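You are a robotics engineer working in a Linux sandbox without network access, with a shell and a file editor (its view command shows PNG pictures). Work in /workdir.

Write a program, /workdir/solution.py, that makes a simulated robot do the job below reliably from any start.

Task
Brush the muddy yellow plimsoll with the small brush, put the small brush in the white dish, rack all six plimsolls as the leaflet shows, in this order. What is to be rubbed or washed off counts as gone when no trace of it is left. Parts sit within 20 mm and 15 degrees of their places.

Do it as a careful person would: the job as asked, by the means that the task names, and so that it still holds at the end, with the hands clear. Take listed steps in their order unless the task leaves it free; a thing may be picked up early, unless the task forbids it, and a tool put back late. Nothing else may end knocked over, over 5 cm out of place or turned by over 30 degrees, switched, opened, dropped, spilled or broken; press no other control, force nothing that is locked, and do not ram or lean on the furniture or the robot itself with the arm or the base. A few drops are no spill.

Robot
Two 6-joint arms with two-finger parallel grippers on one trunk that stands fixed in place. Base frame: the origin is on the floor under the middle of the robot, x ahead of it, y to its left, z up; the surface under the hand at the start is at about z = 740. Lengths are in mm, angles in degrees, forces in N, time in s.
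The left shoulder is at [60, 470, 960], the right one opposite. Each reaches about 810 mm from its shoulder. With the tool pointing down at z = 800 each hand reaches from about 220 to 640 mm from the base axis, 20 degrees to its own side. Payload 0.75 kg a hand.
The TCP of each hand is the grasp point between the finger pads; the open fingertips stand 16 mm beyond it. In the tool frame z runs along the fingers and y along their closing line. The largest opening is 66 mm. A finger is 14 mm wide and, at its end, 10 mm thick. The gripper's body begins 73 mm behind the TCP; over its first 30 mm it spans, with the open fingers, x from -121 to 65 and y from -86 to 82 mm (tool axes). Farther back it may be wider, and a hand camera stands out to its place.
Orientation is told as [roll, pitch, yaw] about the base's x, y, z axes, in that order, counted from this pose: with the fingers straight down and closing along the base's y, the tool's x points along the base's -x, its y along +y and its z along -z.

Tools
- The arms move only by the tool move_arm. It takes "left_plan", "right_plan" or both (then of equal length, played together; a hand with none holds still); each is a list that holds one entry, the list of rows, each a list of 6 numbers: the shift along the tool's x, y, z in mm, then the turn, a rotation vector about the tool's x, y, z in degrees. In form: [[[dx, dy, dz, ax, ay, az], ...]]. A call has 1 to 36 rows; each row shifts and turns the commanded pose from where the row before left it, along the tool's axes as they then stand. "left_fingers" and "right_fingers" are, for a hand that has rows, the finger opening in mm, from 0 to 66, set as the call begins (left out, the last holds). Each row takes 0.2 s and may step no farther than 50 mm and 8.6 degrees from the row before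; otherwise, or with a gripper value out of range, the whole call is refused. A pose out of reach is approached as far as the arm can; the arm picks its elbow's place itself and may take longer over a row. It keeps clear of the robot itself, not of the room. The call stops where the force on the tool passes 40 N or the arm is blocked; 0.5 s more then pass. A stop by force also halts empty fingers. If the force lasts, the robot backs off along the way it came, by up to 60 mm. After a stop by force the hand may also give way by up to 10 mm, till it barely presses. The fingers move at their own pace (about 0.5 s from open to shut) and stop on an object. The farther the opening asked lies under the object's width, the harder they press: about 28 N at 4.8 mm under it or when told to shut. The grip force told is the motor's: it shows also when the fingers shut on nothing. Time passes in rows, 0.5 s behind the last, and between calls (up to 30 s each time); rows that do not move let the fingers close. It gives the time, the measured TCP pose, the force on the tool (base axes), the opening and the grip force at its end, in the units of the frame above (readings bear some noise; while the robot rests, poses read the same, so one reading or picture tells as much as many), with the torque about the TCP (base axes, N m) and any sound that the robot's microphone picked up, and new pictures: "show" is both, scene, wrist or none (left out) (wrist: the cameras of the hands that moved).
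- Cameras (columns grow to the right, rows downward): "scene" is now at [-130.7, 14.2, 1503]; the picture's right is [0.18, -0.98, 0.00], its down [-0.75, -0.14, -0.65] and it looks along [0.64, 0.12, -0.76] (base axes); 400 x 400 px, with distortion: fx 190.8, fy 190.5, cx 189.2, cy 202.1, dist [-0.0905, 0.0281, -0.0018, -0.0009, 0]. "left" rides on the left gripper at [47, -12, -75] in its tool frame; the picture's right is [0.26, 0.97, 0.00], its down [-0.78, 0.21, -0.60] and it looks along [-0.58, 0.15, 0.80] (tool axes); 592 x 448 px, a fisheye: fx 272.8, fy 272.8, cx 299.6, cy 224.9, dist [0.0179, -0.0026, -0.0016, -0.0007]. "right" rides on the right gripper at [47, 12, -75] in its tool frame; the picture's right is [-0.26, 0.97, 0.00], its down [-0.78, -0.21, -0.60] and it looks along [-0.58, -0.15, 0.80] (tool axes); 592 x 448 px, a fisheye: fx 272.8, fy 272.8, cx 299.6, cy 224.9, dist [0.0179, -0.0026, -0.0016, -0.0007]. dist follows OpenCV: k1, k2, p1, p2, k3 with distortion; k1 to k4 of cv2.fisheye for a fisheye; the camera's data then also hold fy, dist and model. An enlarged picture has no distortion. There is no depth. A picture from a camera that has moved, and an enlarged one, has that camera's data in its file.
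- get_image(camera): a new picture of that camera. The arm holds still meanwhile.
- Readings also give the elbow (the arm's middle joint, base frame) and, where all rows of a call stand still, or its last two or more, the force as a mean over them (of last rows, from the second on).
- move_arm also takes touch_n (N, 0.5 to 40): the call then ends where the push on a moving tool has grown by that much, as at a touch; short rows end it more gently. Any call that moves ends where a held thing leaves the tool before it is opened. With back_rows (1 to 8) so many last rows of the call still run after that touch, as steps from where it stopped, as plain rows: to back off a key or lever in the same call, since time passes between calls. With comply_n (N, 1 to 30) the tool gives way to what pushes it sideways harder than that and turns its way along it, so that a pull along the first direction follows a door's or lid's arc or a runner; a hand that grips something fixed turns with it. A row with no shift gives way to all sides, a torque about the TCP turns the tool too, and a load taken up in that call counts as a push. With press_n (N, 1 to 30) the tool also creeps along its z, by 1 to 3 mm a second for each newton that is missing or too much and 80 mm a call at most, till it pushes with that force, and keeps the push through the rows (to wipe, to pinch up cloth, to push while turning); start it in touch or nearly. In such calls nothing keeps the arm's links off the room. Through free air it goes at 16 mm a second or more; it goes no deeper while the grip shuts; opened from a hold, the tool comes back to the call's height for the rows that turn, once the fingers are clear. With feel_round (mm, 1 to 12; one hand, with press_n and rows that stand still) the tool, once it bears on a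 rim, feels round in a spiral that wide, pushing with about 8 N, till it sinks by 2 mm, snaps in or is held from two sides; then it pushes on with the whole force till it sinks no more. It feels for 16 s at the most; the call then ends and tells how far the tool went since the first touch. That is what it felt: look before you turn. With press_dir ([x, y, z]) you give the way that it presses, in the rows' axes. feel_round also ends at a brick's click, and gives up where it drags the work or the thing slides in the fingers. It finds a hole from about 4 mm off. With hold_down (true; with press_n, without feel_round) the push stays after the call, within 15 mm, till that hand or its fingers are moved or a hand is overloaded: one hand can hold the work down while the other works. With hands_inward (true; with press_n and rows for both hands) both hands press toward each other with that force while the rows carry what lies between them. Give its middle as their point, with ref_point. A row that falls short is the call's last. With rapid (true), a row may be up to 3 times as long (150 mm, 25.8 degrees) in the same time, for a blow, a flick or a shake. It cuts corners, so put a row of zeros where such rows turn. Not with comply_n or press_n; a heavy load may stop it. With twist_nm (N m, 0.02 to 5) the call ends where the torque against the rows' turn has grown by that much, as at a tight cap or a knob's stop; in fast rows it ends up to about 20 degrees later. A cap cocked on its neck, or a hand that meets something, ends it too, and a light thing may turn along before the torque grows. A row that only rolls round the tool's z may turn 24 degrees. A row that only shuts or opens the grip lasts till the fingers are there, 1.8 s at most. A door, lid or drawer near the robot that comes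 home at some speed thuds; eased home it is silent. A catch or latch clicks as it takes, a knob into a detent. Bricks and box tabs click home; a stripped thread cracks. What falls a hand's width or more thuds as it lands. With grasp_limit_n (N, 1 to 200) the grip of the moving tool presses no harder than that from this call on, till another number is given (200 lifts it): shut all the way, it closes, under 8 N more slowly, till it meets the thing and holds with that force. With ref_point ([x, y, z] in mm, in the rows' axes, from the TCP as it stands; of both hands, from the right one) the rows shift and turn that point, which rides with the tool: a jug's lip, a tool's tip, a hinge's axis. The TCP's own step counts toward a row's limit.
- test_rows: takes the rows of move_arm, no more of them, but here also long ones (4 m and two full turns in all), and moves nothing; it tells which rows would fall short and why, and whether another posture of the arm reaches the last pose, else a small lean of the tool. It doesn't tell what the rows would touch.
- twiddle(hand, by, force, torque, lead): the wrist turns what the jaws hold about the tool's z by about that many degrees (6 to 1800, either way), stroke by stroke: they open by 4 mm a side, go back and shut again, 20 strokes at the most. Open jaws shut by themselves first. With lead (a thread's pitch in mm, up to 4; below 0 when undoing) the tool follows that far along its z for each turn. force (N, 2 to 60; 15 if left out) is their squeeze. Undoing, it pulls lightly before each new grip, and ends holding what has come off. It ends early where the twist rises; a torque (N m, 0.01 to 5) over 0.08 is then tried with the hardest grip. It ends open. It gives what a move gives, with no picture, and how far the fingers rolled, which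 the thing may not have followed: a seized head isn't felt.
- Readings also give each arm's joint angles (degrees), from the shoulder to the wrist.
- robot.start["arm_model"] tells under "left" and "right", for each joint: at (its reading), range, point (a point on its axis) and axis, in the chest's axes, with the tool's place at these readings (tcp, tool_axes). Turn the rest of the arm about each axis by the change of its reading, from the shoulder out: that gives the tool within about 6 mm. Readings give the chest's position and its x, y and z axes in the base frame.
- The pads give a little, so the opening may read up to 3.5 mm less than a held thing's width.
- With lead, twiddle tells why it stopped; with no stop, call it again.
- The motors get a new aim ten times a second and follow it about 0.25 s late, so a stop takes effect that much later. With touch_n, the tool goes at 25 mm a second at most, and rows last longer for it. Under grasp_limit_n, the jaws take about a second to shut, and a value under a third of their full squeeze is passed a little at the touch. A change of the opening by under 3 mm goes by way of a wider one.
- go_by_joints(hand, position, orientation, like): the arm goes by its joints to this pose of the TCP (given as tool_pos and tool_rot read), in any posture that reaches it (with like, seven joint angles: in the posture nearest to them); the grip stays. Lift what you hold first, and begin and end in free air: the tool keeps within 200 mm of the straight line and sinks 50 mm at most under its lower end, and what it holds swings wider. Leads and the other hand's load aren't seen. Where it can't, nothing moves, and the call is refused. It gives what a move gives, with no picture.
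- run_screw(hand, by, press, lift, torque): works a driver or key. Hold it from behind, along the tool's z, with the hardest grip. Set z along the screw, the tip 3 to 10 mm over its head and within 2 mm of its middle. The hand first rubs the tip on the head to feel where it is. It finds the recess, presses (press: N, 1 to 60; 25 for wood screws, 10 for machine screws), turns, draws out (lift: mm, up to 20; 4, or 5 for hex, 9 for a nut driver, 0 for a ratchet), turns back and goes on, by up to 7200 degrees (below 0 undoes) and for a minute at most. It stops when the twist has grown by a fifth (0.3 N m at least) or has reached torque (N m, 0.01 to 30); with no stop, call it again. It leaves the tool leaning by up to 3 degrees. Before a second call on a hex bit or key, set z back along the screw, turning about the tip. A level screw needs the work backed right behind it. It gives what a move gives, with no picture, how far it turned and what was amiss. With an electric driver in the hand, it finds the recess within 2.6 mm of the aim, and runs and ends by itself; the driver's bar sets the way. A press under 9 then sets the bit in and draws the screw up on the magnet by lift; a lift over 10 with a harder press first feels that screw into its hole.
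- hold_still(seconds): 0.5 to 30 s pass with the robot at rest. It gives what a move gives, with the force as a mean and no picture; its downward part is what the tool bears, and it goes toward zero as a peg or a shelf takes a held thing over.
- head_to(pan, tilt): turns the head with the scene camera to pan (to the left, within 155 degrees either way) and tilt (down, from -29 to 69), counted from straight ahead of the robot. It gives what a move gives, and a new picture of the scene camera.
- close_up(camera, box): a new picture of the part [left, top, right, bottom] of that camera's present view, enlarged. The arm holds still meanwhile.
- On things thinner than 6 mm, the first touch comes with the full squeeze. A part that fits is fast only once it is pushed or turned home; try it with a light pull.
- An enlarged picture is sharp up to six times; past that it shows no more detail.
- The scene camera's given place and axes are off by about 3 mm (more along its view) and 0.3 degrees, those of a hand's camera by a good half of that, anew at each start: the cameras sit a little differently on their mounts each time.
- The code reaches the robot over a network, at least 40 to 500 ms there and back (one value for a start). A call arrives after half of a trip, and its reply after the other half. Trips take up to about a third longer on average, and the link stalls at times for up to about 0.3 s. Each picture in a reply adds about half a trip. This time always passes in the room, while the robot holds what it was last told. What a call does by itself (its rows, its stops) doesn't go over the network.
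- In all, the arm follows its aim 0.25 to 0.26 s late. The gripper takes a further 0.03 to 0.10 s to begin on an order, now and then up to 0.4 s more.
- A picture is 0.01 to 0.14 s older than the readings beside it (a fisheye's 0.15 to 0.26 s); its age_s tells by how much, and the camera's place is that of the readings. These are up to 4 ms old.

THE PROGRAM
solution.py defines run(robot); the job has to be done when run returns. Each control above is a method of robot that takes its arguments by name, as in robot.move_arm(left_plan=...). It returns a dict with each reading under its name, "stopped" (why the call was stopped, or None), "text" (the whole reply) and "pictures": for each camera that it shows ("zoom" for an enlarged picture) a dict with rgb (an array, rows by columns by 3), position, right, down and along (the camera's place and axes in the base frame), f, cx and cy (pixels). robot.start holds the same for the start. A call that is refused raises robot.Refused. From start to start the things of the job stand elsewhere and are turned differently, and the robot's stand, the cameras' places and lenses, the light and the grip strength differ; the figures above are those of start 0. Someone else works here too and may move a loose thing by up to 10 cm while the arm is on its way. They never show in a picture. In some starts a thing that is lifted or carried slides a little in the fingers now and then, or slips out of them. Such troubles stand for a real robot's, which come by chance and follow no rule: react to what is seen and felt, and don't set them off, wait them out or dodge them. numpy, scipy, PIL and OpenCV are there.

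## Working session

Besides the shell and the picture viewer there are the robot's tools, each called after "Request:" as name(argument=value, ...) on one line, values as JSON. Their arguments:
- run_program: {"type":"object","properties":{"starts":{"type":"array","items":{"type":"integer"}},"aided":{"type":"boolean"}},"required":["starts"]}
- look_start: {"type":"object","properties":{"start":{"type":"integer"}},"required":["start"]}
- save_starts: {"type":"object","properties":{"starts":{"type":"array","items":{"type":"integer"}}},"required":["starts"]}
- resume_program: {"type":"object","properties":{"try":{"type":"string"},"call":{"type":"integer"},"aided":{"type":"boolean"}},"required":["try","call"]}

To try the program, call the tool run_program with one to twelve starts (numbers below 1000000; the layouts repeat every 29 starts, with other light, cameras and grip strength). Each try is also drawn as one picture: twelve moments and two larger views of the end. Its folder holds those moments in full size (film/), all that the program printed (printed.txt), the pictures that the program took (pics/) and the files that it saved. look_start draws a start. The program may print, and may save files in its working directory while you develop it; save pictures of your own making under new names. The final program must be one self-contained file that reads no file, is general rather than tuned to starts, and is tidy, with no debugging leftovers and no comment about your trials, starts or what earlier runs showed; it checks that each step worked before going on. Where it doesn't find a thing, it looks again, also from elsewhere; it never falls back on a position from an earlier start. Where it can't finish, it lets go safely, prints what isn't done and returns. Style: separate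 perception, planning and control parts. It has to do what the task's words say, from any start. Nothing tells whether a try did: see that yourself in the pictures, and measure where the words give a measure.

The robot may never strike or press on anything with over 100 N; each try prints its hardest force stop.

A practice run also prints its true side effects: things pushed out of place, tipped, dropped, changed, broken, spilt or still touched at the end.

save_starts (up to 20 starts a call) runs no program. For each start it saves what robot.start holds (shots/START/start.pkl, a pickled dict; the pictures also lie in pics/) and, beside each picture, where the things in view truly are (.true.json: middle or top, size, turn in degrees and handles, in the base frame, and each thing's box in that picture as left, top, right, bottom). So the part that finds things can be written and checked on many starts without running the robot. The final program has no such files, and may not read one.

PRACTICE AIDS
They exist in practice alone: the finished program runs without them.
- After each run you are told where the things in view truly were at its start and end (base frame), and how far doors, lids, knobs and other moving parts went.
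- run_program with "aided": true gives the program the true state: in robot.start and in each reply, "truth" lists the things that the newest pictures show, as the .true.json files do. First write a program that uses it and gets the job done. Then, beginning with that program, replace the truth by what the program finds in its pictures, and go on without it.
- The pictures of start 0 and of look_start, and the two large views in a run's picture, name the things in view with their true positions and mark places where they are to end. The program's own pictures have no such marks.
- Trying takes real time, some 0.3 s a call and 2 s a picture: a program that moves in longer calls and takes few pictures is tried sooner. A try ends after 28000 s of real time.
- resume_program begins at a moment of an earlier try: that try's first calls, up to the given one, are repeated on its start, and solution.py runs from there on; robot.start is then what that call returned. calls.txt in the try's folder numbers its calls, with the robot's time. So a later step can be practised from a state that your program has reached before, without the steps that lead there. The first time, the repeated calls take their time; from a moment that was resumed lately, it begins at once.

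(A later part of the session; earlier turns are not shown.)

```bash
cd /workdir; cat src/p1_geometry.py src/p2_shapes.py
```

```text
"""Brush the muddy plimsoll, put the brush in the dish, rack the six plimsolls.

The file has five parts:
  geometry    frames, the arm's kinematics and the shapes of the things
  perception  fits those shapes to pictures, and calibrates the arms by doing so
  planning    chooses grasps, stopping places, paths and brush strokes
  control     moves the arms and checks each step
  the job     the steps of the task, in their order
Lengths are in mm, angles in degrees; a pose is a 4 x 4 matrix.
"""
import itertools
from contextlib import contextmanager
from dataclasses import dataclass, replace
from functools import partial, reduce

import cv2
import numpy as np
from numpy.lib.stride_tricks import sliding_window_view
from scipy import ndimage
from scipy.interpolate import PchipInterpolator, griddata
from scipy.spatial import ConvexHull
from scipy.spatial.transform import Rotation


class Trouble(Exception):
    """A step did not work; the message says what was seen or felt."""


# =============================================================================
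# Geometry: frames
# =============================================================================

X, Y, Z = 0, 1, 2
TABLE_Z = 740.0
HANDS = ("left", "right")


def other(hand):
    return HANDS[1 - HANDS.index(hand)]


def unit(v):
    return v / (np.linalg.norm(v, axis=-1, keepdims=True) + 1e-12)


def shift(x=0.0, y=0.0, z=0.0):
    pose = np.eye(4)
    pose[:3, 3] = x, y, z
    return pose


def turn(axis, degrees):
    c, s = np.cos(np.radians(degrees)), np.sin(np.radians(degrees))
    i, j = (axis + 1) % 3, (axis + 2) % 3
    pose = np.eye(4)
    pose[i, i], pose[i, j], pose[j, i], pose[j, j] = c, -s, s, c
    return pose


def flat(x, y, z, yaw):
    return shift(x, y, z) @ turn(Z, yaw)


def inverse(pose):
    out = np.eye(4)
    out[:3, :3] = pose[:3, :3].T
    out[:3, 3] = -pose[:3, :3].T @ pose[:3, 3]
    return out


def carry(pose, points):
    """The points of a frame, told in its parent frame."""
    return np.asarray(points, float) @ pose[:3, :3].T + pose[:3, 3]


def nudge(pose, step):
    """The pose shifted by step[:3] and turned about its origin by step[3:], in the parent's axes."""
    out = pose.copy()
    out[:3, :3] = cv2.Rodrigues(np.radians(step[3:]))[0] @ pose[:3, :3]
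    out[:3, 3] += step[:3]
    return out


def step_between(a, b):
    """The shift and rotation vector that lead from pose a to pose b, in a's axes."""
    between = inverse(a) @ b
    return np.r_[between[:3, 3], Rotation.from_matrix(between[:3, :3]).as_rotvec(degrees=True)]


def gap(a, b):
    """How far apart two poses are, in mm and in degrees."""
    step = step_between(a, b)
    return np.linalg.norm(step[:3]), np.linalg.norm(step[3:])


def blend(a, b, part):
    return a @ nudge(np.eye(4), step_between(a, b) * part)


def yaw_of(pose):
    return np.degrees(np.arctan2(pose[Y, X], pose[X, X]))


def tilt_of(pose):
    return np.degrees(np.arccos(np.clip(pose[Z, Z], -1, 1)))


def grid(*axes):
    return np.array(list(itertools.product(*axes)), float)


class Solid:
    """The convex hull of some points."""

    def __init__(self, points):
        hull = ConvexHull(points)
        self.corners = hull.points[hull.vertices]
        self.faces = np.unique(hull.equations.round(3), axis=0)
        self.triangles = hull.points[hull.simplices]
        self.middle = (self.corners.min(0) + self.corners.max(0)) / 2
        self.radius = np.linalg.norm(self.corners - self.middle, axis=1).max()

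    def distance(self, points):
        """A lower bound of each point's distance; negative inside."""
        return (points @ self.faces[:, :3].T + self.faces[:, 3]).max(-1)

    def hides(self, eye, points, margin=0.0):
        """Whether the solid, grown by a margin, lies between the eye and each point."""
        height = self.faces[:, :3] @ eye + self.faces[:, 3] - margin
        slope = (points - eye) @ self.faces[:, :3].T
        part = -height / np.where(slope == 0, 1e-9, slope)
        enter = np.where(slope < 0, part, 0).max(1)
        leave = np.where(slope >= 0, part, 0.99).min(1)
        return enter < np.minimum(leave, 0.99)

    def skin(self, spacing):
        """Points on the surface, about so far apart."""
        points = []
        for a, b, c in self.triangles:
            n = int(max(np.linalg.norm(e) for e in (a - b, b - c, c - a)) / spacing) + 1
            points += [a + (b - a) * i / n + (c - a) * j / n
                       for i in range(n + 1) for j in range(n + 1 - i)]
        points = np.array(points)
        first = np.unique((points / spacing).round(), axis=0, return_index=True)[1]
        return np.vstack([self.corners, points[first]])


def box(xs, ys, zs):
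    return Solid(grid(xs, ys, zs))


def compass(count):
    """Unit vectors evenly round the circle."""
    angle = np.linspace(0, 2 * np.pi, count, endpoint=False)
    return np.c_[np.cos(angle), np.sin(angle)]


def prism(outline, zs):
    return Solid([(x, y, z) for x, y in outline for z in zs])


# =============================================================================
# Geometry: the arms
# =============================================================================

SHOULDER = {"left": shift(60, 470, 960), "right": shift(60, -470, 960)}
MIRROR = {"left": -1.0, "right": 1.0}
UPPER_ARM, FOREARM, WRIST_TO_TCP, ELBOW_OFFSET = 305.8, 300.0, 199.8, 11.23
POINTING_DOWN = turn(Y, 180)
FULLY_OPEN = 66.0


def arm_frames(hand, joints):
    """The poses of the upper arm, the forearm and the tool at these six joint angles."""
    m = MIRROR[hand]
    upper = SHOULDER[hand] @ turn(Z, m * joints[0]) @ turn(Y, joints[1] + ELBOW_OFFSET)
    fore = upper @ shift(z=UPPER_ARM) @ turn(Y, joints[2] - ELBOW_OFFSET)
    wrist = fore @ shift(z=FOREARM) @ turn(Z, m * joints[3]) @ turn(Y, joints[4])
    return upper, fore, wrist @ turn(Z, m * joints[5]) @ shift(z=WRIST_TO_TCP)


def tool_at(hand, joints):
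    return arm_frames(hand, joints)[2]


def joints_for(hand, tool):
    """The elbow-up joint angles that give this tool pose, or None beyond reach."""
    wrist = tool[:3, 3] - tool[:3, Z] * WRIST_TO_TCP - SHOULDER[hand][:3, 3]
    far = np.linalg.norm(wrist)
    bend = (far ** 2 - UPPER_ARM ** 2 - FOREARM ** 2) / (2 * UPPER_ARM * FOREARM)
    if abs(bend) > 1:
        return None
    rise = np.arccos((UPPER_ARM ** 2 + far ** 2 - FOREARM ** 2) / (2 * UPPER_ARM * far))
    swing, upper, bend = np.degrees([np.arctan2(wrist[Y], wrist[X]),
                                     np.arccos(wrist[Z] / far) - rise, np.arccos(bend)])
    rest = (turn(Z, swing) @ turn(Y, upper + bend)).T[:3, :3] @ tool[:3, :3]
    roll, pitch, spin = np.degrees([np.arctan2(rest[Y, Z], rest[X, Z]),
                                    np.arccos(np.clip(rest[Z, Z], -1, 1)),
                                    np.arctan2(rest[Z, Y], -rest[Z, X])])
    m = MIRROR[hand]
    return np.array([m * swing, upper - ELBOW_OFFSET, bend + ELBOW_OFFSET, m * roll, pitch, m * spin])


FINGER_CORNERS = np.array([(x, y, z) for x, z, thick in (
    (10, 16, 6), (-4, 16, 6), (28, -42, 25), (30, -70, 27), (-26, -52, 23), (-24, -70, 27))
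    for y in (0, thick)], float)
FINGERS = {side: Solid(FINGER_CORNERS * (1, side, 1)) for side in (1, -1)}
HAND_BODY = (box((-40, 32), (-86, 86), (-125, -70)), box((-121, -30), (-26, 26), (-125, -66)),
             box((30, 66), (-26, 26), (-110, -68)), box((-35, 35), (-35, 35), (-235, -125)))
ARM_LINK = box((-40, 40), (-40, 40), (-30, 330))
STAND = box((-300, 180), (-800, 800), (0, 840))     # the robot keeps its hands out of this
FINGER_SKIN = {side: solid.skin(7) for side, solid in FINGERS.items()}
BODY_SKIN = np.vstack([solid.skin(22) for solid in HAND_BODY])


def finger_solids(tool, opening):
    return [(tool @ shift(y=side * opening / 2), solid) for side, solid in FINGERS.items()]


def finger_points(opening):
    return np.vstack([skin + (0, side * opening / 2, 0) for side, skin in FINGER_SKIN.items()])


# =============================================================================
# Geometry: the things
#
# Each shape has its origin on the surface that it stands on, and gives
#   solids   convex parts, for clearance and for what hides what
#   marks    (tint, weight, points): the tints expected on it and around it
#   edges()  (tint, points, outward, along): where a tint ends, seen from an eye
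# What is carried also gives its skin, its width between the fingers, and
#   holds    (cost, pose): where the TCP may take it, from straight above
# =============================================================================

def skyline(points, normals, eye, axes=(0, 1)):
    """The places where a gridded surface turns away from the eye."""
    facing = (normals * unit(eye - points)).sum(-1)
    both, found = np.concatenate([points, normals], -1), []
    for axis in axes:
        f, b = np.moveaxis(facing, axis, 0), np.moveaxis(both, axis, 0)
        turns = f[:-1] * f[1:] < 0
        part = (f[:-1][turns] / (f[:-1][turns] - f[1:][turns]))[:, None]
        found.append(b[:-1][turns] * (1 - part) + b[1:][turns] * part)
    found = np.vstack(found)
    return found[:, :3], found[:, 3:], np.cross(found[:, 3:], eye - found[:, :3])


def oval(half_x, half_y, z, count=20):
    ring = compass(count)
    return np.c_[np.sign(ring) * np.abs(ring) ** 0.6 * (half_x, half_y), np.full(count, z)]


class Plimsoll:
    """Toe towards +x; side is 1 for a left shoe and -1 for a right one."""

    # x, inner y, outer y, top of the sole, top of the upper, lean, and two fullness exponents
    SECTIONS = np.array([
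        [-73.6, -1.7, 4.2, 15.4, 42.7, -0.5, 0.51, 0.81],
        [-71.6, -9.3, 11.0, 15.4, 45.4, -0.3, 0.47, 0.83],
        [-66.0, -15.4, 16.7, 15.0, 45.1, 0.0, 0.41, 0.84],
        [-56.0, -19.0, 20.2, 14.0, 42.9, -0.1, 0.41, 0.81],
        [-42.0, -18.6, 20.8, 13.2, 41.2, -0.7, 0.45, 0.74],
        [-26.0, -16.4, 21.1, 12.8, 45.8, -2.0, 0.56, 0.74],
        [-12.0, -15.4, 21.8, 12.8, 43.3, -1.5, 0.61, 0.69],
        [2.0, -18.3, 24.0, 13.0, 34.6, -0.4, 0.67, 0.55],
        [18.0, -23.2, 25.8, 12.6, 33.7, -0.6, 0.72, 0.60],
        [34.0, -25.4, 24.8, 12.2, 32.3, -0.2, 0.77, 0.69],
        [46.0, -26.1, 22.9, 12.3, 30.1, -0.2, 0.80, 0.74],
        [55.6, -24.7, 18.7, 12.4, 26.4, 0.1, 0.82, 0.75],
        [64.0, -20.5, 13.0, 12.6, 23.5, 0.0, 0.85, 0.75],
        [71.0, -14.0, 6.0, 13.0, 19.5, 0.0, 0.85, 0.75],
        [75.0, -6.0, -2.0, 13.0, 14.5, 0.0, 0.85, 0.75]])
    CANVAS_END, TOE_MIDDLE = 11, np.array([52.0, 0, 28])
    yaws = np.arange(-180, 180, 10)
    width = 39.0

    def __init__(self, colour, side):
        self.colour, self.side = colour, side
        self.canvas, self.normals, lengthwise, across = self.surface(0, self.CANVAS_END, 34, 25)
        self.hems = [(np.s_[:, 0], -across, lengthwise), (np.s_[:, -1], across, lengthwise),
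                     (np.s_[-1, :], lengthwise, across)]
        whole = self.surface(0, len(self.SECTIONS) - 1, len(self.SECTIONS), 7)[0]
        self.solids = [Solid(np.vstack([part.reshape(-1, 3), part[:, [0, -1]].reshape(-1, 3) * (1, 1, 0)]))
                       for part in (whole[[0, 2, 3, 5, 6]], whole[[6, 8, 10, 12, 14]])]
        self.uppers = [Solid(whole[rows].reshape(-1, 3)) for rows in ([0, 2, 3, 5, 6], [6, 7], [7, 8, 10, 11])]
        self.sole = Solid(np.vstack([whole[:, [0, -1]].reshape(-1, 3) * (0.97, 0.85, z) for z in (0, 0.8)]))
        self.skin = np.vstack([solid.skin(14) for solid in self.solids])
        self.toe = self.surface(8, 14, 30, 41)[0].reshape(-1, 3)
        self.holds = [(cost, shift(x, side * y, 24))
                      for cost, x, y in ((0, -25, 2.3), (0.2, -38, 1.4), (0.6, -50, 0.8))]
        self.anchor = colour, np.array([25.0, 0, 30])
        self.marks = [(colour, 1.0, self.canvas[2::3, 4:21:4].reshape(-1, 3)),
                      ("white", 0.3, grid((61, 67), np.array([-12, -4, 4]) * side, [22])),
                      (colour, -0.8, oval(90, 42, 25))]

    def surface(self, first, last, rows, columns):
        """Points, normals and both tangents of the upper between two of its sections."""
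        loft = PchipInterpolator(np.arange(len(self.SECTIONS)), self.SECTIONS)
        x, inner, outer, sole, top, lean, a, b = loft(np.linspace(first, last, rows)).T[..., None]
        even = np.linspace(0, np.pi, columns)
        angle = even / 2 + np.pi * (1 - np.cos(even)) / 4
        c, rise = np.cos(angle), np.abs(np.sin(angle)) ** b
        y = (inner + outer) / 2 + (outer - inner) / 2 * np.sign(c) * np.abs(c) ** a + lean * rise
        points = np.stack([x + 0 * y, self.side * y, sole + (top - sole) * rise], -1)
        lengthwise, across = np.gradient(points, axis=(0, 1))
        return points, unit(np.cross(across, lengthwise)) * self.side, lengthwise, across

    def edges(self, eye):
        points, outward, along = skyline(self.canvas, self.normals, eye)
        past = eye + 5 * (points + 2 * unit(outward) - eye)
        inner = np.any([part.hides(eye, past) for part in self.uppers], axis=0)
        parts = [(points[~inner], outward[~inner], along[~inner])]
        facing = (self.normals * unit(eye - self.canvas)).sum(-1)
        for hem, outward, along in self.hems:
            parts.append([a[hem][facing[hem] > 0.1] for a in (self.canvas, outward, along)])
        points, outward, along = (np.vstack(a) for a in zip(*parts))
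        laces = (abs(points[:, Y]) < 11) & (points[:, Z] > 30) & (abs(points[:, X] + 20) < 42)
        shown = ~(laces | self.sole.hides(eye, points))
        return [(self.colour, points[shown], outward[shown], along[shown])]

    def tipped(self, up):
        """The shoe with its side towards up * y uppermost; it is held between its sole and its vamp."""
        outer = up == self.side
        flank = self.canvas[2::3, ::1 if outer else -1]
        marks = [(self.colour, 1.0, flank[:, 1:7:2].reshape(-1, 3)), ("white", 0.4, flank[:, 0] * (1, 1, 0.6))]
        holds = [(cost, (x, up * 9, 17)) for cost, x in ((0, 16), (0.2, 26), (0.5, 6))]
        return Tipped(self, up * 115, 0, marks, holds, 34.0)


def toe_shift(before, after):
    """How far a shoe's toe has moved between two of its poses."""
    return np.linalg.norm(carry(after, Plimsoll.TOE_MIDDLE) - carry(before, Plimsoll.TOE_MIDDLE))


class Slab:
    """A block of one tint with rounded corners and edges: the brush's back, the dish's rim."""

    yaws = np.arange(-180, 180, 10)

    def __init__(self, tint, half_x, half_y, corner, low, high, fillet, spacing=4.0):
        self.tint = tint
        centres = np.array([(1, 1), (-1, 1), (-1, -1), (1, -1), (1, 1)]) * (half_x - corner, half_y - corner)
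        ring = []
        for k, (a, b) in enumerate(zip(centres, centres[1:])):
            ring += [(*a, 90 * k + angle) for angle in (0, 30, 60, 90)]
            parts = np.linspace(0, 1, int(np.linalg.norm(b - a) / spacing))[1:-1]
            ring += [(*(a + (b - a) * part), 90 * k + 90) for part in parts]
        x, y, bearing = np.array(ring).T[..., None]
        bearing, rise = np.radians(bearing), np.radians([-90, -60, -30, -1, 1, 30, 60, 90])
        self.normals = np.stack(np.broadcast_arrays(
            np.cos(bearing) * np.cos(rise), np.sin(bearing) * np.cos(rise), np.sin(rise)), -1)
        self.points = fillet * self.normals + np.stack(np.broadcast_arrays(
            x + (corner - fillet) * np.cos(bearing), y + (corner - fillet) * np.sin(bearing),
            np.where(rise > 0, high - fillet, low + fillet)), -1)
        outline = [(a * (half_x - cut), b * (half_y - 0.6 * corner + cut))
                   for a, b, cut in grid((1, -1), (1, -1), (0, 0.6 * corner))]
        self.solids = [prism(outline, (0, high))]
        self.anchor = tint, np.array([half_x - 5, 0, high])
        rim, outward = self.points[::3, 4], self.normals[::3, 4]
        self.marks = [(tint, 1.0, rim - 5 * outward), (tint, -0.9, rim + 14 * outward)]

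    def edges(self, eye):
        return [(self.tint, *skyline(self.points, self.normals, eye, axes=(1,)))]


class Brush(Slab):
    """A wooden back on grey bristles, which hide its underside."""

    def __init__(self):
        super().__init__("wood", 52.5, 18.3, 8.4, 16.6, 31.5, 3.5, spacing=2.5)
        self.normals[:, 0] = -self.normals[:, 3]
        self.core = box((-49, 49), (-14.5, 14.5), (0, 29))
        self.skin, self.width = self.solids[0].skin(12), 36.6
        self.holds = [((x / 24) ** 2, shift(x, 0, 24)) for x in (0, -15, 15, -30, 30, -40, 40)]

    def edges(self, eye):
        points, outward, along = skyline(self.points, self.normals, eye)
        shown = ~self.core.hides(eye, points)
        return [(self.tint, points[shown], outward[shown], along[shown])]

    def tipped(self):
        """The brush on its side; it is held between its back and its bristles."""
        marks = [(tint, weight, grid(np.linspace(-42, 42, 8), [y], zs))
                 for tint, weight, y, zs in (("wood", 1.0, 18.3, (22, 26)), ("steel", 0.6, 16, (4, 10)))]
        return Tipped(self, 83, 0, marks, [((x / 24) ** 2, (x, 13, 15.7)) for x in (0, -15, 15, -30, 30)], 31.5)


class Tipped:
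    """A shape that lies rolled over on its side, in a frame that stands level on the table."""

    yaws = np.arange(-180, 180, 10)

    def __init__(self, upright, roll, pitch, marks, holds, width):
        """The marks, and the points to hold it by, are told in the upright shape's frame."""
        self.upright, self.roll, self.width = upright, roll, width
        self.lie = turn(Y, pitch) @ turn(X, roll)
        skin = carry(self.lie, upright.skin)
        self.lie[1:3, 3] = -(skin[:, Y].min() + skin[:, Y].max()) / 2, -skin[:, Z].min()
        self.skin = carry(self.lie, upright.skin)
        self.solids = [Solid(carry(self.lie, solid.corners)) for solid in upright.solids]
        self.holds = [(cost, self.lie @ shift(*point) @ turn(X, -90 * np.sign(roll))) for cost, point in holds]
        self.marks = [(tint, weight, carry(self.lie, points)) for tint, weight, points in marks]
        tint, _, points = self.marks[0]
        self.anchor = tint, points[len(points) // 2]
        self.marks.append((tint, -0.8, oval(*(self.skin.max(0)[:2] + 16), 25)))

    def edges(self, eye):
        turned = self.lie[:3, :3].T
        return [(tint, carry(self.lie, points), outward @ turned, along @ turned)
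                for tint, points, outward, along in self.upright.edges(carry(inverse(self.lie), eye))]


class Rack:
    """Four bars along y; the front rail, at -x, bears a red, a yellow and a blue strip."""

    BARS_X, BAR_Z, BAR_RADIUS = (-54.4, -16.2, 22.0, 57.4), 58.3, 5.0
    STRIP_X, STRIP_Z, STRIP_HALF = -78.0, (34.7, 56.9), 73.3
    STRIP_Y = {"red": 165.0, "yellow": 0.0, "blue": -165.0}
    HALF_DEPTH, HALF_WIDTH, PAIR_HALF = 74.0, 255.3, 36.5
    TOP = BAR_Z + BAR_RADIUS
    yaws = np.arange(-30, 31, 2)

    def __init__(self):
        self.solids = [Solid([(x + a, y, self.BAR_Z + b) for a, b in compass(8) * 5.2 for y in (-250, 250)])
                       for x in self.BARS_X]
        self.solids.append(box((self.STRIP_X, -72), (-250, 250), (33, 59)))
        for y in (-self.HALF_WIDTH, self.HALF_WIDTH):
            self.solids.append(box((-70, 70), (y - 7.5, y + 7.5), (43, 64)))
            self.solids += [prism(compass(8) * radius + (x, y), (0, height))
                            for x in (-self.HALF_DEPTH, self.HALF_DEPTH) for radius, height in ((10.5, 69), (13.5, 7))]
        self.anchor = "yellow", np.array([self.STRIP_X, 0, 46])
        self.marks = [(colour, 1.0, grid([self.STRIP_X], y + np.linspace(-66, 66, 12), [46]))
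                      for colour, y in self.STRIP_Y.items()]
        self.marks.append(("steel", 1.0, grid(self.BARS_X, np.linspace(-220, 220, 7), [self.BAR_Z])))

    def edges(self, eye):
        bars = grid(self.BARS_X, np.linspace(-230, 230, 21), [self.BAR_Z])
        out = unit(np.cross(eye - bars, (0, 1, 0)))
        out = np.vstack([out, -out])
        found = [("steel", np.vstack([bars, bars]) + out * self.BAR_RADIUS, out, 0 * out + (0, 1, 0))]
        for colour, y in self.STRIP_Y.items():
            if unit(eye - (self.STRIP_X, y, 46))[X] < -0.15:
                long = grid([self.STRIP_X], y + np.linspace(-66, 66, 10), self.STRIP_Z)
                short = grid([self.STRIP_X], (y - self.STRIP_HALF, y + self.STRIP_HALF), np.linspace(39, 53, 6))
                outward = np.vstack([(long - (0, 0, 46)) * (0, 0, 1), (short - (0, y, 0)) * (0, 1, 0)])
                found.append((colour, np.vstack([long, short]), outward, np.cross(outward, (1, 0, 0))))
        return found

    def place_of(self, shoe):
        """Where the leaflet shows a shoe: over its colour's strip, heel to the front, left shoe at left."""
        return shift(0, self.STRIP_Y[shoe.colour] + shoe.side * self.PAIR_HALF, self.TOP)


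class Leaflet:
    """A card that leans back towards +x from its lower edge."""

    HALF_WIDTH, UP = 210.0, np.array([134.0, 0, 265])
    yaws = np.arange(-24, 25, 4)

    def __init__(self):
        self.solids = [Solid([(x, y, z) for x, z in ((0, 0), (134, 265), (193, 0)) for y in (-210, 210)])]
        self.anchor = "white", self.at([0.96], [-60])[0]
        self.marks = [("white", 1.0, np.vstack([self.at([0.96], np.linspace(-190, 0, 8)),
                                                self.at(np.linspace(0.5, 0.9, 5), (-202, 202))])),
                      ("white", -1.0, np.vstack([self.at([1.05], np.linspace(-190, 190, 8)),
                                                 self.at(np.linspace(0.5, 0.9, 5), (-224, 224))]))]

    def at(self, heights, ys):
        return np.array([self.UP * h + (0, y, 0) for h in heights for y in ys])

    def edges(self, eye):
        top = self.at([1], np.linspace(-200, 200, 20))
        sides = self.at(np.linspace(0.05, 0.95, 14), (-self.HALF_WIDTH, self.HALF_WIDTH))
        outward = np.vstack([0 * top + self.UP, sides * (0, 1, 0)])
        return [("white", np.vstack([top, sides]), outward, np.cross(outward, np.cross(self.UP, (0, 1, 0))))]


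BRUSH = Brush()
DISH = Slab("white", 77.0, 45.5, 17.5, 10.0, 16.8, 1.6)
RACK = Rack()
LEAFLET = Leaflet()
DISH_FLOOR = 4.0
COLOURS = ("red", "yellow", "blue")     # in the order of the leaflet's steps
PLIMSOLLS = {f"{word} {colour} plimsoll": Plimsoll(colour, side)
             for colour in COLOURS for word, side in (("left", 1), ("right", -1))}
SHAPES = {"rack": RACK, "leaflet": LEAFLET, "dish": DISH, **PLIMSOLLS, "brush": BRUSH}
TIPPED = {"brush": [BRUSH.tipped()], **{name: [shoe.tipped(1), shoe.tipped(-1)] for name, shoe in PLIMSOLLS.items()}}
```

```bash
cd /workdir; cat src/p4a_planning.py
```

```text
# =============================================================================
# Planning: grasps, places and paths
# =============================================================================

JOINT_LOW = np.array([-170, -90, 30, -130, 18, -170])
JOINT_HIGH = np.array([170, 66, 160, 130, 120, 170])
LEANS = (0, 10, -10, 20, -20, 30, -30, 40, -40)
HOVER = 70.0
DETOUR = 3.0        # the cost of setting a thing down on the way
HARDLY = 14.0       # the cost above which a thing that is in the hand is rather taken anew
STROKE = 16.0       # how far the brush goes to either side
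SLOPE = 11.0        # of the brush's face, down towards the toe
ROLL = 55.0         # how far the hand can roll sideways before its body meets the table
DRAW = 50.0         # how far it is then drawn away sideways from a thing that it has stood up
PLAY = 16.0         # by how much the fingers are wider than what they come down on
PARKED = {"left": shift(250, 600, 1080) @ POINTING_DOWN, "right": shift(250, -560, 1080) @ POINTING_DOWN}


def raised(pose, height):
    return shift(z=height) @ pose


def hand_points(opening):
    return np.vstack([finger_points(opening), BODY_SKIN])


OPEN_HAND = hand_points(FULLY_OPEN)


def grasps_of(shape, leans=LEANS):
    """(cost, tool pose in the thing's frame): across its width, leaning along its length."""
    grasps = [(cost + (lean / 25) ** 2, hold @ turn(Y, lean) @ turn(Z, flip) @ POINTING_DOWN)
              for cost, hold in shape.holds for lean in leans for flip in (0, 180)]
    return [(cost, grasp) for cost, grasp in grasps
            if min(solid.distance(carry(grasp, BODY_SKIN)).min() for solid in shape.solids) > 6]


class Obstacles:
    """A snapshot of placed solids above the table."""

    def __init__(self, parts):
        self.parts = [(inverse(pose), solid) for pose, solid in parts]
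        corners = [carry(pose, solid.corners) for pose, solid in parts]
        self.low = np.array([c.min(0) for c in corners]).reshape(-1, 3)
        self.high = np.array([c.max(0) for c in corners]).reshape(-1, 3)

    def distance(self, pose, points, enough=30.0):
        """The least distance of the placed points from any solid, up to what is enough."""
        points = carry(pose, points)
        low, high, least = self.low - enough, self.high + enough, enough
        for k in np.flatnonzero(((low < points.max(0)) & (high > points.min(0))).all(1)):
            back, solid = self.parts[k]
            near = points[((points > low[k]) & (points < high[k])).all(1)]
            least = solid.distance(carry(back, near)).min(initial=least)
        return least

    def clearance(self, pose, points, enough=30.0):
        """The same, and from the table, whose level is known better."""
        return min(self.distance(pose, points, enough), 2 * ((points @ pose[Z, :3]).min() + pose[Z, 3] - TABLE_Z))


@dataclass
class Place:
    """A pose for a thing, in the frame of the thing that it goes on or into."""
    base: str
    pose: np.ndarray
    cost: float = 0.0
    contact: float = None   # for brushing: where along its length the brush bears, amid its strokes
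    sweep: tuple = ((0, 0, 0),)     # the shifts, in the thing's axes, that the hand goes through there

    def where(self, world):
        return world.pose(self.base) @ self.pose


@dataclass
class Leg:
    """One hand takes a thing, with the tool at `grasp` in the thing's frame, to a goal or to a stop on the way."""
    hand: str
    grasp: np.ndarray
    place: Place
    cost: float
    final: bool = True


class Planner:
    def __init__(self, world):
        self.world = world
        self.setbacks = []      # (hand, tool pose) where something has gone wrong

    def solids(self, but=()):
        return self.world.solids([name for name in self.world.things if name not in but]) + [(np.eye(4), STAND)]

    def obstacles(self, but=(), arm=None):
        return Obstacles(self.solids(but) + (self.world.arm_solids(arm) if arm else []))

    def reach(self, hand, tool):
        """The joint readings for a tool pose, or None where the arm would be near a limit or its stand."""
        joints = self.world.joints_for(hand, tool)
        if joints is None or (joints < JOINT_LOW).any() or (joints > JOINT_HIGH).any():
            return None
        if STAND.distance(tool[:3, 3]) < 200 and STAND.distance(carry(tool_at(hand, joints), OPEN_HAND)).min() < 4:
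            return None
        return joints

    # ---- grasps

    def strain(self, hand, tool):
        """A cost for being at a pose and above it: for a stretched arm, and for setbacks there."""
        low = self.reach(hand, tool)
        high = None if low is None else self.reach(hand, raised(tool, HOVER))
        if high is None or abs(high - low).max() > 45:
            return np.inf
        stretch = sum(np.interp(q[2], (30, 50), (1, 0)) + np.interp(q[4], (18, 35), (1, 0)) for q in (low, high)) / 2
        return stretch + sum(1.5 for who, pose in self.setbacks if who == hand
                             and np.linalg.norm((pose - tool)[:2, 3]) < 25 and gap(pose, tool)[1] < 12)

    @staticmethod
    def tightness(tool, points, obstacles):
        """A cost for coming down to a pose with open fingers; infinite where the hand would touch."""
        room = 12.0
        for height in (0, 20, 40):
            room = obstacles.clearance(raised(tool, height), points, room)
            if room <= 2:
                return np.inf
        return ((12 - room) / 4) ** 2

    def options(self, name):
        """(cost, hand, grasp) for each way to hold a thing; the first is the present one, if it is held."""
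        thing = self.world.things[name]
        present = [(0, thing.hand, inverse(self.world.grip(name)))] if thing.hand else []
        return present + [(cost, hand, grasp) for cost, grasp in grasps_of(thing.shape) for hand in HANDS]

    def holding(self, name, options, poses, obstacles, spent=0, limit=np.inf, wary=1):
        """What each option has cost so far, plus having the thing at some poses; infinite past a limit."""
        points = hand_points(self.world.things[name].shape.width + PLAY)
        costs = spent + np.array([cost / 2 for cost, _, _ in options])
        for k, (_, hand, grasp) in enumerate(options):
            if costs[k] < limit:
                costs[k] += wary * max(self.strain(hand, pose @ grasp) for pose in poses)
            if costs[k] < limit:
                costs[k] += max(self.tightness(pose @ grasp, points, obstacles) for pose in poses)
        return np.where(costs < limit, costs, np.inf)

    def taking(self, name, options):
        """The cost of each option with the thing where it is."""
        if self.world.things[name].hand:
            return np.r_[0, np.full(len(options) - 1, np.inf)]
        return self.holding(name, options, [self.world.pose(name)], self.obstacles([name]))

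    def leaving(self, name, options, place, spent=0, limit=np.inf):
        """What each option has cost so far, plus having the thing at a place."""
        obstacles = self.obstacles([name] if place.base == "rack" else [name, place.base])
        poses, spent = [place.where(self.world) @ shift(*end) for end in place.sweep], spent + place.cost
        if place.contact is None:
            return self.holding(name, options, poses, obstacles, spent, limit)
        levers = np.array([grasp[X, 3] - place.contact for _, _, grasp in options])
        return self.holding(name, options, poses, obstacles, spent + (levers / 12) ** 2, limit, wary=3)

    def straight_leg(self, name, options, spent, goals, limit=np.inf):
        """The cheapest leg that ends at one of the goals; its hand is None if none costs less than a limit."""
        best = Leg(None, None, None, limit)
        for goal in sorted(goals, key=lambda goal: goal.cost):
            costs = self.leaving(name, options, goal, spent, best.cost)
            if costs.min() < best.cost:
                best = Leg(*options[np.argmin(costs)][1:], goal, costs.min())
        return best

    def next_leg(self, name, goals):
        """The first leg of the cheapest way to one of the goals: straight there, or by way of a stop."""
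        options = self.options(name)
        taking = self.taking(name, options)
        best = self.straight_leg(name, options, taking, goals)
        if best.cost < (HARDLY if self.world.things[name].hand else taking.min() + DETOUR + 1):
            return best
        easiest = self.straight_leg(name, options, 0, goals).cost
        ending = np.min([self.leaving(name, options, goal, 0, easiest + 4) for goal in goals] or [np.inf], axis=0)
        stops = self.free_places(name)
        for stop in stops:
            if best.cost <= taking.min() + easiest + DETOUR + 2 * stop.cost + 1:
                break
            second = self.leaving(name, options, stop, ending + DETOUR, best.cost - taking.min()).min()
            costs = self.leaving(name, options, stop, taking + second, best.cost)
            if costs.min() < best.cost:
                best = Leg(*options[np.argmin(costs)][1:], stop, costs.min(), final=False)
        if best.hand or np.isinf(easiest):
            return best
        stops = [stop for stop in stops if max(gap(stop.where(self.world), self.world.pose(name))) > 40]
        return replace(self.straight_leg(name, options, taking, stops), final=False)

    # ---- free places

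    def free_places(self, name, on_rack=True, middle=0, span=200):
        """Roomy places on the table or on the rack, between the arms or about some other y; the best first."""
        shape, rack, ground = self.world.things[name].shape, self.world.pose("rack"), self.world.ground
        obstacles, places = self.obstacles([name]), []
        for x, y, yaw in grid(np.arange(200, 600, 25), np.arange(-span, span + 1, 25), np.arange(-180, 180, 22.5)):
            pose = flat(x, middle + y, TABLE_Z, yaw)
            if ground.distance(carry(pose, shape.skin)).max() < 0:
                room = min(obstacles.distance(raised(pose, height), shape.skin, 28) for height in (0, 40))
                if room > 12:
                    places.append(Place("rack", inverse(rack) @ pose, (28 - room) / 28 + abs(y) / 400))
        beside = self.obstacles([name, "rack"])
        for y, yaw, flip in grid(np.arange(-200, 201, 25), (-40, -20, 0, 20, 40), (0, 180)):
            pose = flat(2, y, RACK.TOP, yaw + flip)
            if on_rack and abs((rack @ pose)[Y, 3]) < 120 and beside.distance(rack @ pose, shape.skin) > 20:
                places.append(Place("rack", pose, 1 + abs(yaw) / 80))
        return sorted(places, key=lambda place: place.cost)

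    def place_nearby(self, name):
        """A free place for a held thing that its hand gets to with little ado; None if there is none."""
        pose, options = self.world.pose(name), self.options(name)[:1]
        places = self.free_places(name, on_rack=not self.world.things[name].loose, middle=pose[Y, 3])
        ways = [np.dot(gap(pose, place.where(self.world)), (1 / 100, 1 / 60)) for place in places]
        places = [replace(place, cost=place.cost + way) for place, way in zip(places, ways)]
        return self.straight_leg(name, options, 0, places).place

    def clearing_leg(self, name):
        """(shoe, leg) that takes the shoe nearest to a thing well away from it; None if none is near."""
        world = self.world
        pose, skin = world.pose(name), world.things[name].shape.skin
        room = {key: Obstacles(world.solids([key])).distance(pose, skin, 60) for key in PLIMSOLLS
                if key != name and key in world.things and world.pose(key)[Z, 3] < TABLE_Z + 20}
        for shoe in sorted((key for key in room if room[key] < 60), key=room.get):
            places = [place for place in self.free_places(shoe, False, world.pose(shoe)[Y, 3], 300)
                      if gap(pose, place.where(world))[0] > 240]
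            options = self.options(shoe)
            leg = self.straight_leg(shoe, options, self.taking(shoe, options), places)
            if leg.hand:
                return shoe, leg
        return None

    def righting_leg(self, name):
        """The cheapest leg that ends with a tipped thing rolled nearly upright, just above a free place."""
        shape, options = self.world.things[name].shape, self.options(name)
        side = np.sign(shape.roll)
        rolled = turn(X, side * (90 - ROLL) - shape.roll)
        rolled = raised(rolled, 16 - carry(rolled, shape.skin)[:, Z].min())
        sweep = (0, 0, 0), rolled[Y, :3] * side * DRAW
        places = [replace(place, pose=place.pose @ rolled, sweep=sweep)
                  for place in self.free_places(name, False, self.world.pose(name)[Y, 3], 500)]
        return self.straight_leg(name, options, self.taking(name, options), places)

    # ---- paths

    def lifted(self, hand, tool, height, drawn_in):
        """Joints for the tool at least so high and drawn in towards the shoulder, further if need be."""
        inward = unit((SHOULDER[hand][:3, 3] - tool[:3, 3]) * (1, 1, 0))
        for far in np.arange(drawn_in, drawn_in + 160, 20):
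            joints = self.reach(hand, shift(*inward * far) @ raised(tool, max(0, height - tool[Z, 3])))
            if joints is not None:
                return joints
        return None

    def line(self, hand, goals):
        """Joint waypoints that take the tool straight from pose to pose."""
        path = []
        for start, goal in zip([self.world.tool(hand), *goals], goals):
            far, turned = gap(start, goal)
            parts = np.linspace(0, 1, int(max(far / 10, turned / 4)) + 2)[1:]
            path += [self.world.joints_for(hand, blend(start, goal, part)) for part in parts]
        if any(joints is None for joints in path):
            raise Trouble(f"the {hand} hand can't reach that far")
        return path

    def bulk(self, hand, opening):
        """Points on a hand and its load, in the tool's frame."""
        held = self.world.held_by(hand)
        load = [carry(self.world.grip(held), self.world.things[held].shape.skin)] if held else []
        return np.vstack([hand_points(opening), *load])

    def way_up(self, hand, but=()):
        """The nearest pose that the hand and its load can slide to and rise from; None if there is none."""
        tool, points = self.world.tool(hand), self.bulk(hand, self.world.stances[hand].opening)
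        obstacles = self.obstacles([self.world.held_by(hand), "dish", *but])
        snug = min(obstacles.distance(tool, points), 2) - 2
        offsets = np.unique(np.r_[-24:25:6, -132:133:12])
        for x, y, yaw in sorted(grid(offsets, offsets, np.arange(-80, 81, 20)), key=np.linalg.norm):
            aside = nudge(tool, np.array([x, y, 0, 0, 0, yaw]))
            parts = np.linspace(0, 1, int(np.linalg.norm((x, y, yaw)) / 5) + 2)[1:]
            if (all(obstacles.distance(raised(aside, height), points, 4) > 2 for height in (24, 8, 16, 34, 46, 60))
                    and np.isfinite(self.strain(hand, aside))
                    and all(obstacles.distance(blend(tool, aside, part), points, 4) > snug for part in parts)):
                return aside
        return None

    def headroom(self, hand):
        """How far a loaded hand can go straight down before it or its load meets something."""
        tool, points = self.world.tool(hand), self.bulk(hand, self.world.stances[hand].opening)
        obstacles, to_table = self.obstacles([self.world.held_by(hand)]), carry(tool, points)[:, Z].min() - TABLE_Z
        return next((depth for depth in np.arange(0, to_table, 2)
                     if obstacles.distance(raised(tool, -depth), points) < -2), to_table)

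    def route(self, hand, goal, opening):
        """Joint waypoints that take the hand and its load to a pose, clear of everything."""
        world = self.world
        start, first, last = world.tool(hand), world.stances[hand].joints, self.reach(hand, goal)
        if last is None:
            raise Trouble(f"the {hand} hand can't reach that far")
        points, obstacles = self.bulk(hand, opening), self.obstacles([world.held_by(hand)], other(hand))
        ends = [(tool[:3, 3], obstacles.clearance(tool, points) - 3) for tool in (start, goal)]

        def spare(path):
            least = np.inf
            for a, b in zip([first] + path, path):
                for joints in np.linspace(a, b, int((abs(b - a) / (2, 2, 2, 5, 4, 6)).max()) + 2)[1:]:
                    tool = world.tool_for(hand, joints)
                    needed = min(22, *(room + np.linalg.norm(tool[:3, 3] - end) / 8 for end, room in ends))
                    least = min(least, obstacles.clearance(tool, points) - needed)
                    if least < -12:
                        return least
            return least

        paths = [[last]]
        for drawn_in, height in itertools.product((0, 70, 150), (870, 910, 950, 1000, 1060)):
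            out, back = (self.lifted(hand, tool, height, drawn_in) for tool in (start, goal))
            paths += [[joints for joints in via if joints is not None] + [last] for via in ([out], [back], [out, back])]
        best, most = None, -12
        for path in paths:
            room = spare(path)
            if room >= 0:
                return path
            if room > most:
                best, most = path, room
        if best is None:
            raise Trouble(f"no clear path was found for the {hand} hand")
        return best

    # ---- looking

    def lookouts(self, hand, point):
        """Tool poses from which the hand's camera sees a point between the fingers, each from another side."""
        shoulder, poses = SHOULDER[hand][:2, 3], []
        towards = point[:2] - shoulder
        spot = shoulder + unit(towards) * np.clip(np.linalg.norm(towards), 350, 650)
        for height, yaw in ((960, 0), (925, 45), (925, -45)):
            facing = flat(*spot, height, np.degrees(np.arctan2(towards[Y], towards[X])) + yaw)
            line = [facing @ shift(x=-back) @ POINTING_DOWN for back in range(50, 300, 20)]
            poses += [pose for pose in line
                      if np.linalg.norm(pose[:2, 3] - shoulder) < 530 and self.reach(hand, pose) is not None][:1]
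        return poses

    def viewpoint(self, hand, name):
        """A tool pose nearby from which the camera looks past the hand's load at a shoe's toe, or None."""
        world, held = self.world, self.world.held_by(hand)
        tool, shoe, best = world.tool(hand), world.pose(name), (np.inf, None)
        toe, rest = carry(shoe, oval(30, 32, 25, 12) + (55, 0, 0)), carry(shoe, oval(62, 24, 30, 12) - (12, 0, 0))
        cap = (shoe @ turn(Y, 25))[:3, Z]
        own = (finger_solids(np.eye(4), world.stances[hand].opening)
               + [(world.grip(held), solid) for solid in world.things[held].shape.solids])
        others = world.solids(set(world.things) - {name, held})
        for yaw, x, y, height in grid((0, 40, -40), np.arange(-120, 121, 20), np.arange(-120, 121, 20), (105, 135)):
            pose = nudge(tool, np.array([x, y, TABLE_Z + height - tool[Z, 3], 0, 0, yaw]))
            camera = pose @ world.mounts[hand]
            sight = unit(toe.mean(0) - camera[:3, 3])
            cost = 2 + sight @ cap - sight @ camera[:3, Z] + np.hypot(x, y) / 1000 + abs(yaw) / 200
            if cost < best[0] and self.reach(hand, pose) is not None:
                points = np.vstack([toe, rest])
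                hidden = unit(points - camera[:3, 3]) @ camera[:3, Z] < 0.66
                for place, solid in others + [(pose @ place, solid) for place, solid in own]:
                    hidden |= solid.hides(carry(inverse(place), camera[:3, 3]), carry(inverse(place), points))
                if not hidden[:len(toe)].any() and cost + hidden.mean() < best[0]:
                    best = cost + hidden.mean(), pose
        return best[1]

    def out_of_the_way(self, hand):
        """Where a hand waits: parked if it is empty, else over its own end of the table with its load level."""
        if not self.world.held_by(hand):
            return PARKED[hand]
        tool, ends = self.world.tool(hand), self.world.ground.corners[:, Y]
        spot = np.array([310, np.clip(-400 * MIRROR[hand], ends.min() + 30, ends.max() - 30), TABLE_Z + 140])
        for yaw in sorted(range(-180, 180, 30), key=abs):
            pose = nudge(tool, np.r_[spot - tool[:3, 3], 0, 0, yaw])
            if self.reach(hand, pose) is not None:
                return pose
        return tool

    # ---- brushing

    def brushing_places(self, name, askews=(0, 14, -14, 28, -28)):
        """Places for the brush across a shoe's toe, where its strokes stay clear of all else.

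        Strokes along the shoe would shove it away, and a hold far from the contact lets the brush swing.
        """
        shoe, obstacles = self.world.things[name].shape, self.obstacles([name, "brush"])
        tilt = turn(Y, SLOPE)
        height = ((shoe.toe[shoe.toe[:, X] > 34] - shoe.TOE_MIDDLE) @ tilt[:3, Z]).max()
        places = [Place(name, shift(*shoe.TOE_MIDDLE) @ tilt @ flat(0, 0, height, across + askew) @ shift(x=-contact),
                        (askew / 14) ** 2 + (contact / 24) ** 2, contact, ((-STROKE, 0, 0), (STROKE, 0, 0)))
                  for across, askew, contact in grid((90, -90), askews, (0, 12, -12, 24, -24))]
        return [place for place in places
                if all(obstacles.clearance(place.where(self.world) @ shift(end, 0, -3), BRUSH.skin) > 6
                       for end in (-STROKE, STROKE))]

    def brushing_stop(self, name):
        """A place on the table where a shoe is so much easier to brush that it pays to move it; else None."""
        holds, options = self.options("brush"), self.options(name)
        taking, lifting = self.taking("brush", holds), self.taking(name, options)
        taker = holds[np.argmin(taking)][1]
        taking = np.minimum(taking, [taking.min() + DETOUR * (1.5 if hand == taker else 2.5) for _, hand, _ in holds])
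        best, least = None, self.straight_leg("brush", holds, taking, self.brushing_places(name)).cost - DETOUR
        for stop in self.free_places(name, on_rack=False):
            if least <= taking.min() + lifting.min() + stop.cost + 1.5:
                break
            moving = self.leaving(name, options, stop, lifting, least - taking.min()).min()
            if np.isfinite(moving):
                with self.world.supposing(name, stop.where(self.world)):
                    leg = self.straight_leg("brush", holds, taking + moving, self.brushing_places(name, [0]), least)
                if leg.hand:
                    best, least = stop, leg.cost
        return best


class Brushing:
    """Sets how hard to brush: as lightly as will do, since a hard stroke shoves the shoe along."""

    def __init__(self):
        self.depth, self.mud, self.touches, self.clean_looks = 3.5, None, 0, 0

    def note(self, mud, shoved):
        """Take in what a touch of the brush has done."""
        if shoved > 12:
            self.depth = max(self.depth - 1, 2)
        elif mud > 1 and self.mud - mud < 0.3:
            self.depth = min(self.depth + 1.5, 11)
        self.mud, self.touches = mud, self.touches + 1
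        self.clean_looks = self.clean_looks + 1 if mud < 1 else 0

    def done(self):
        """One more touch follows the first clean look, for traces too faint to be seen."""
        return self.clean_looks >= 2
```

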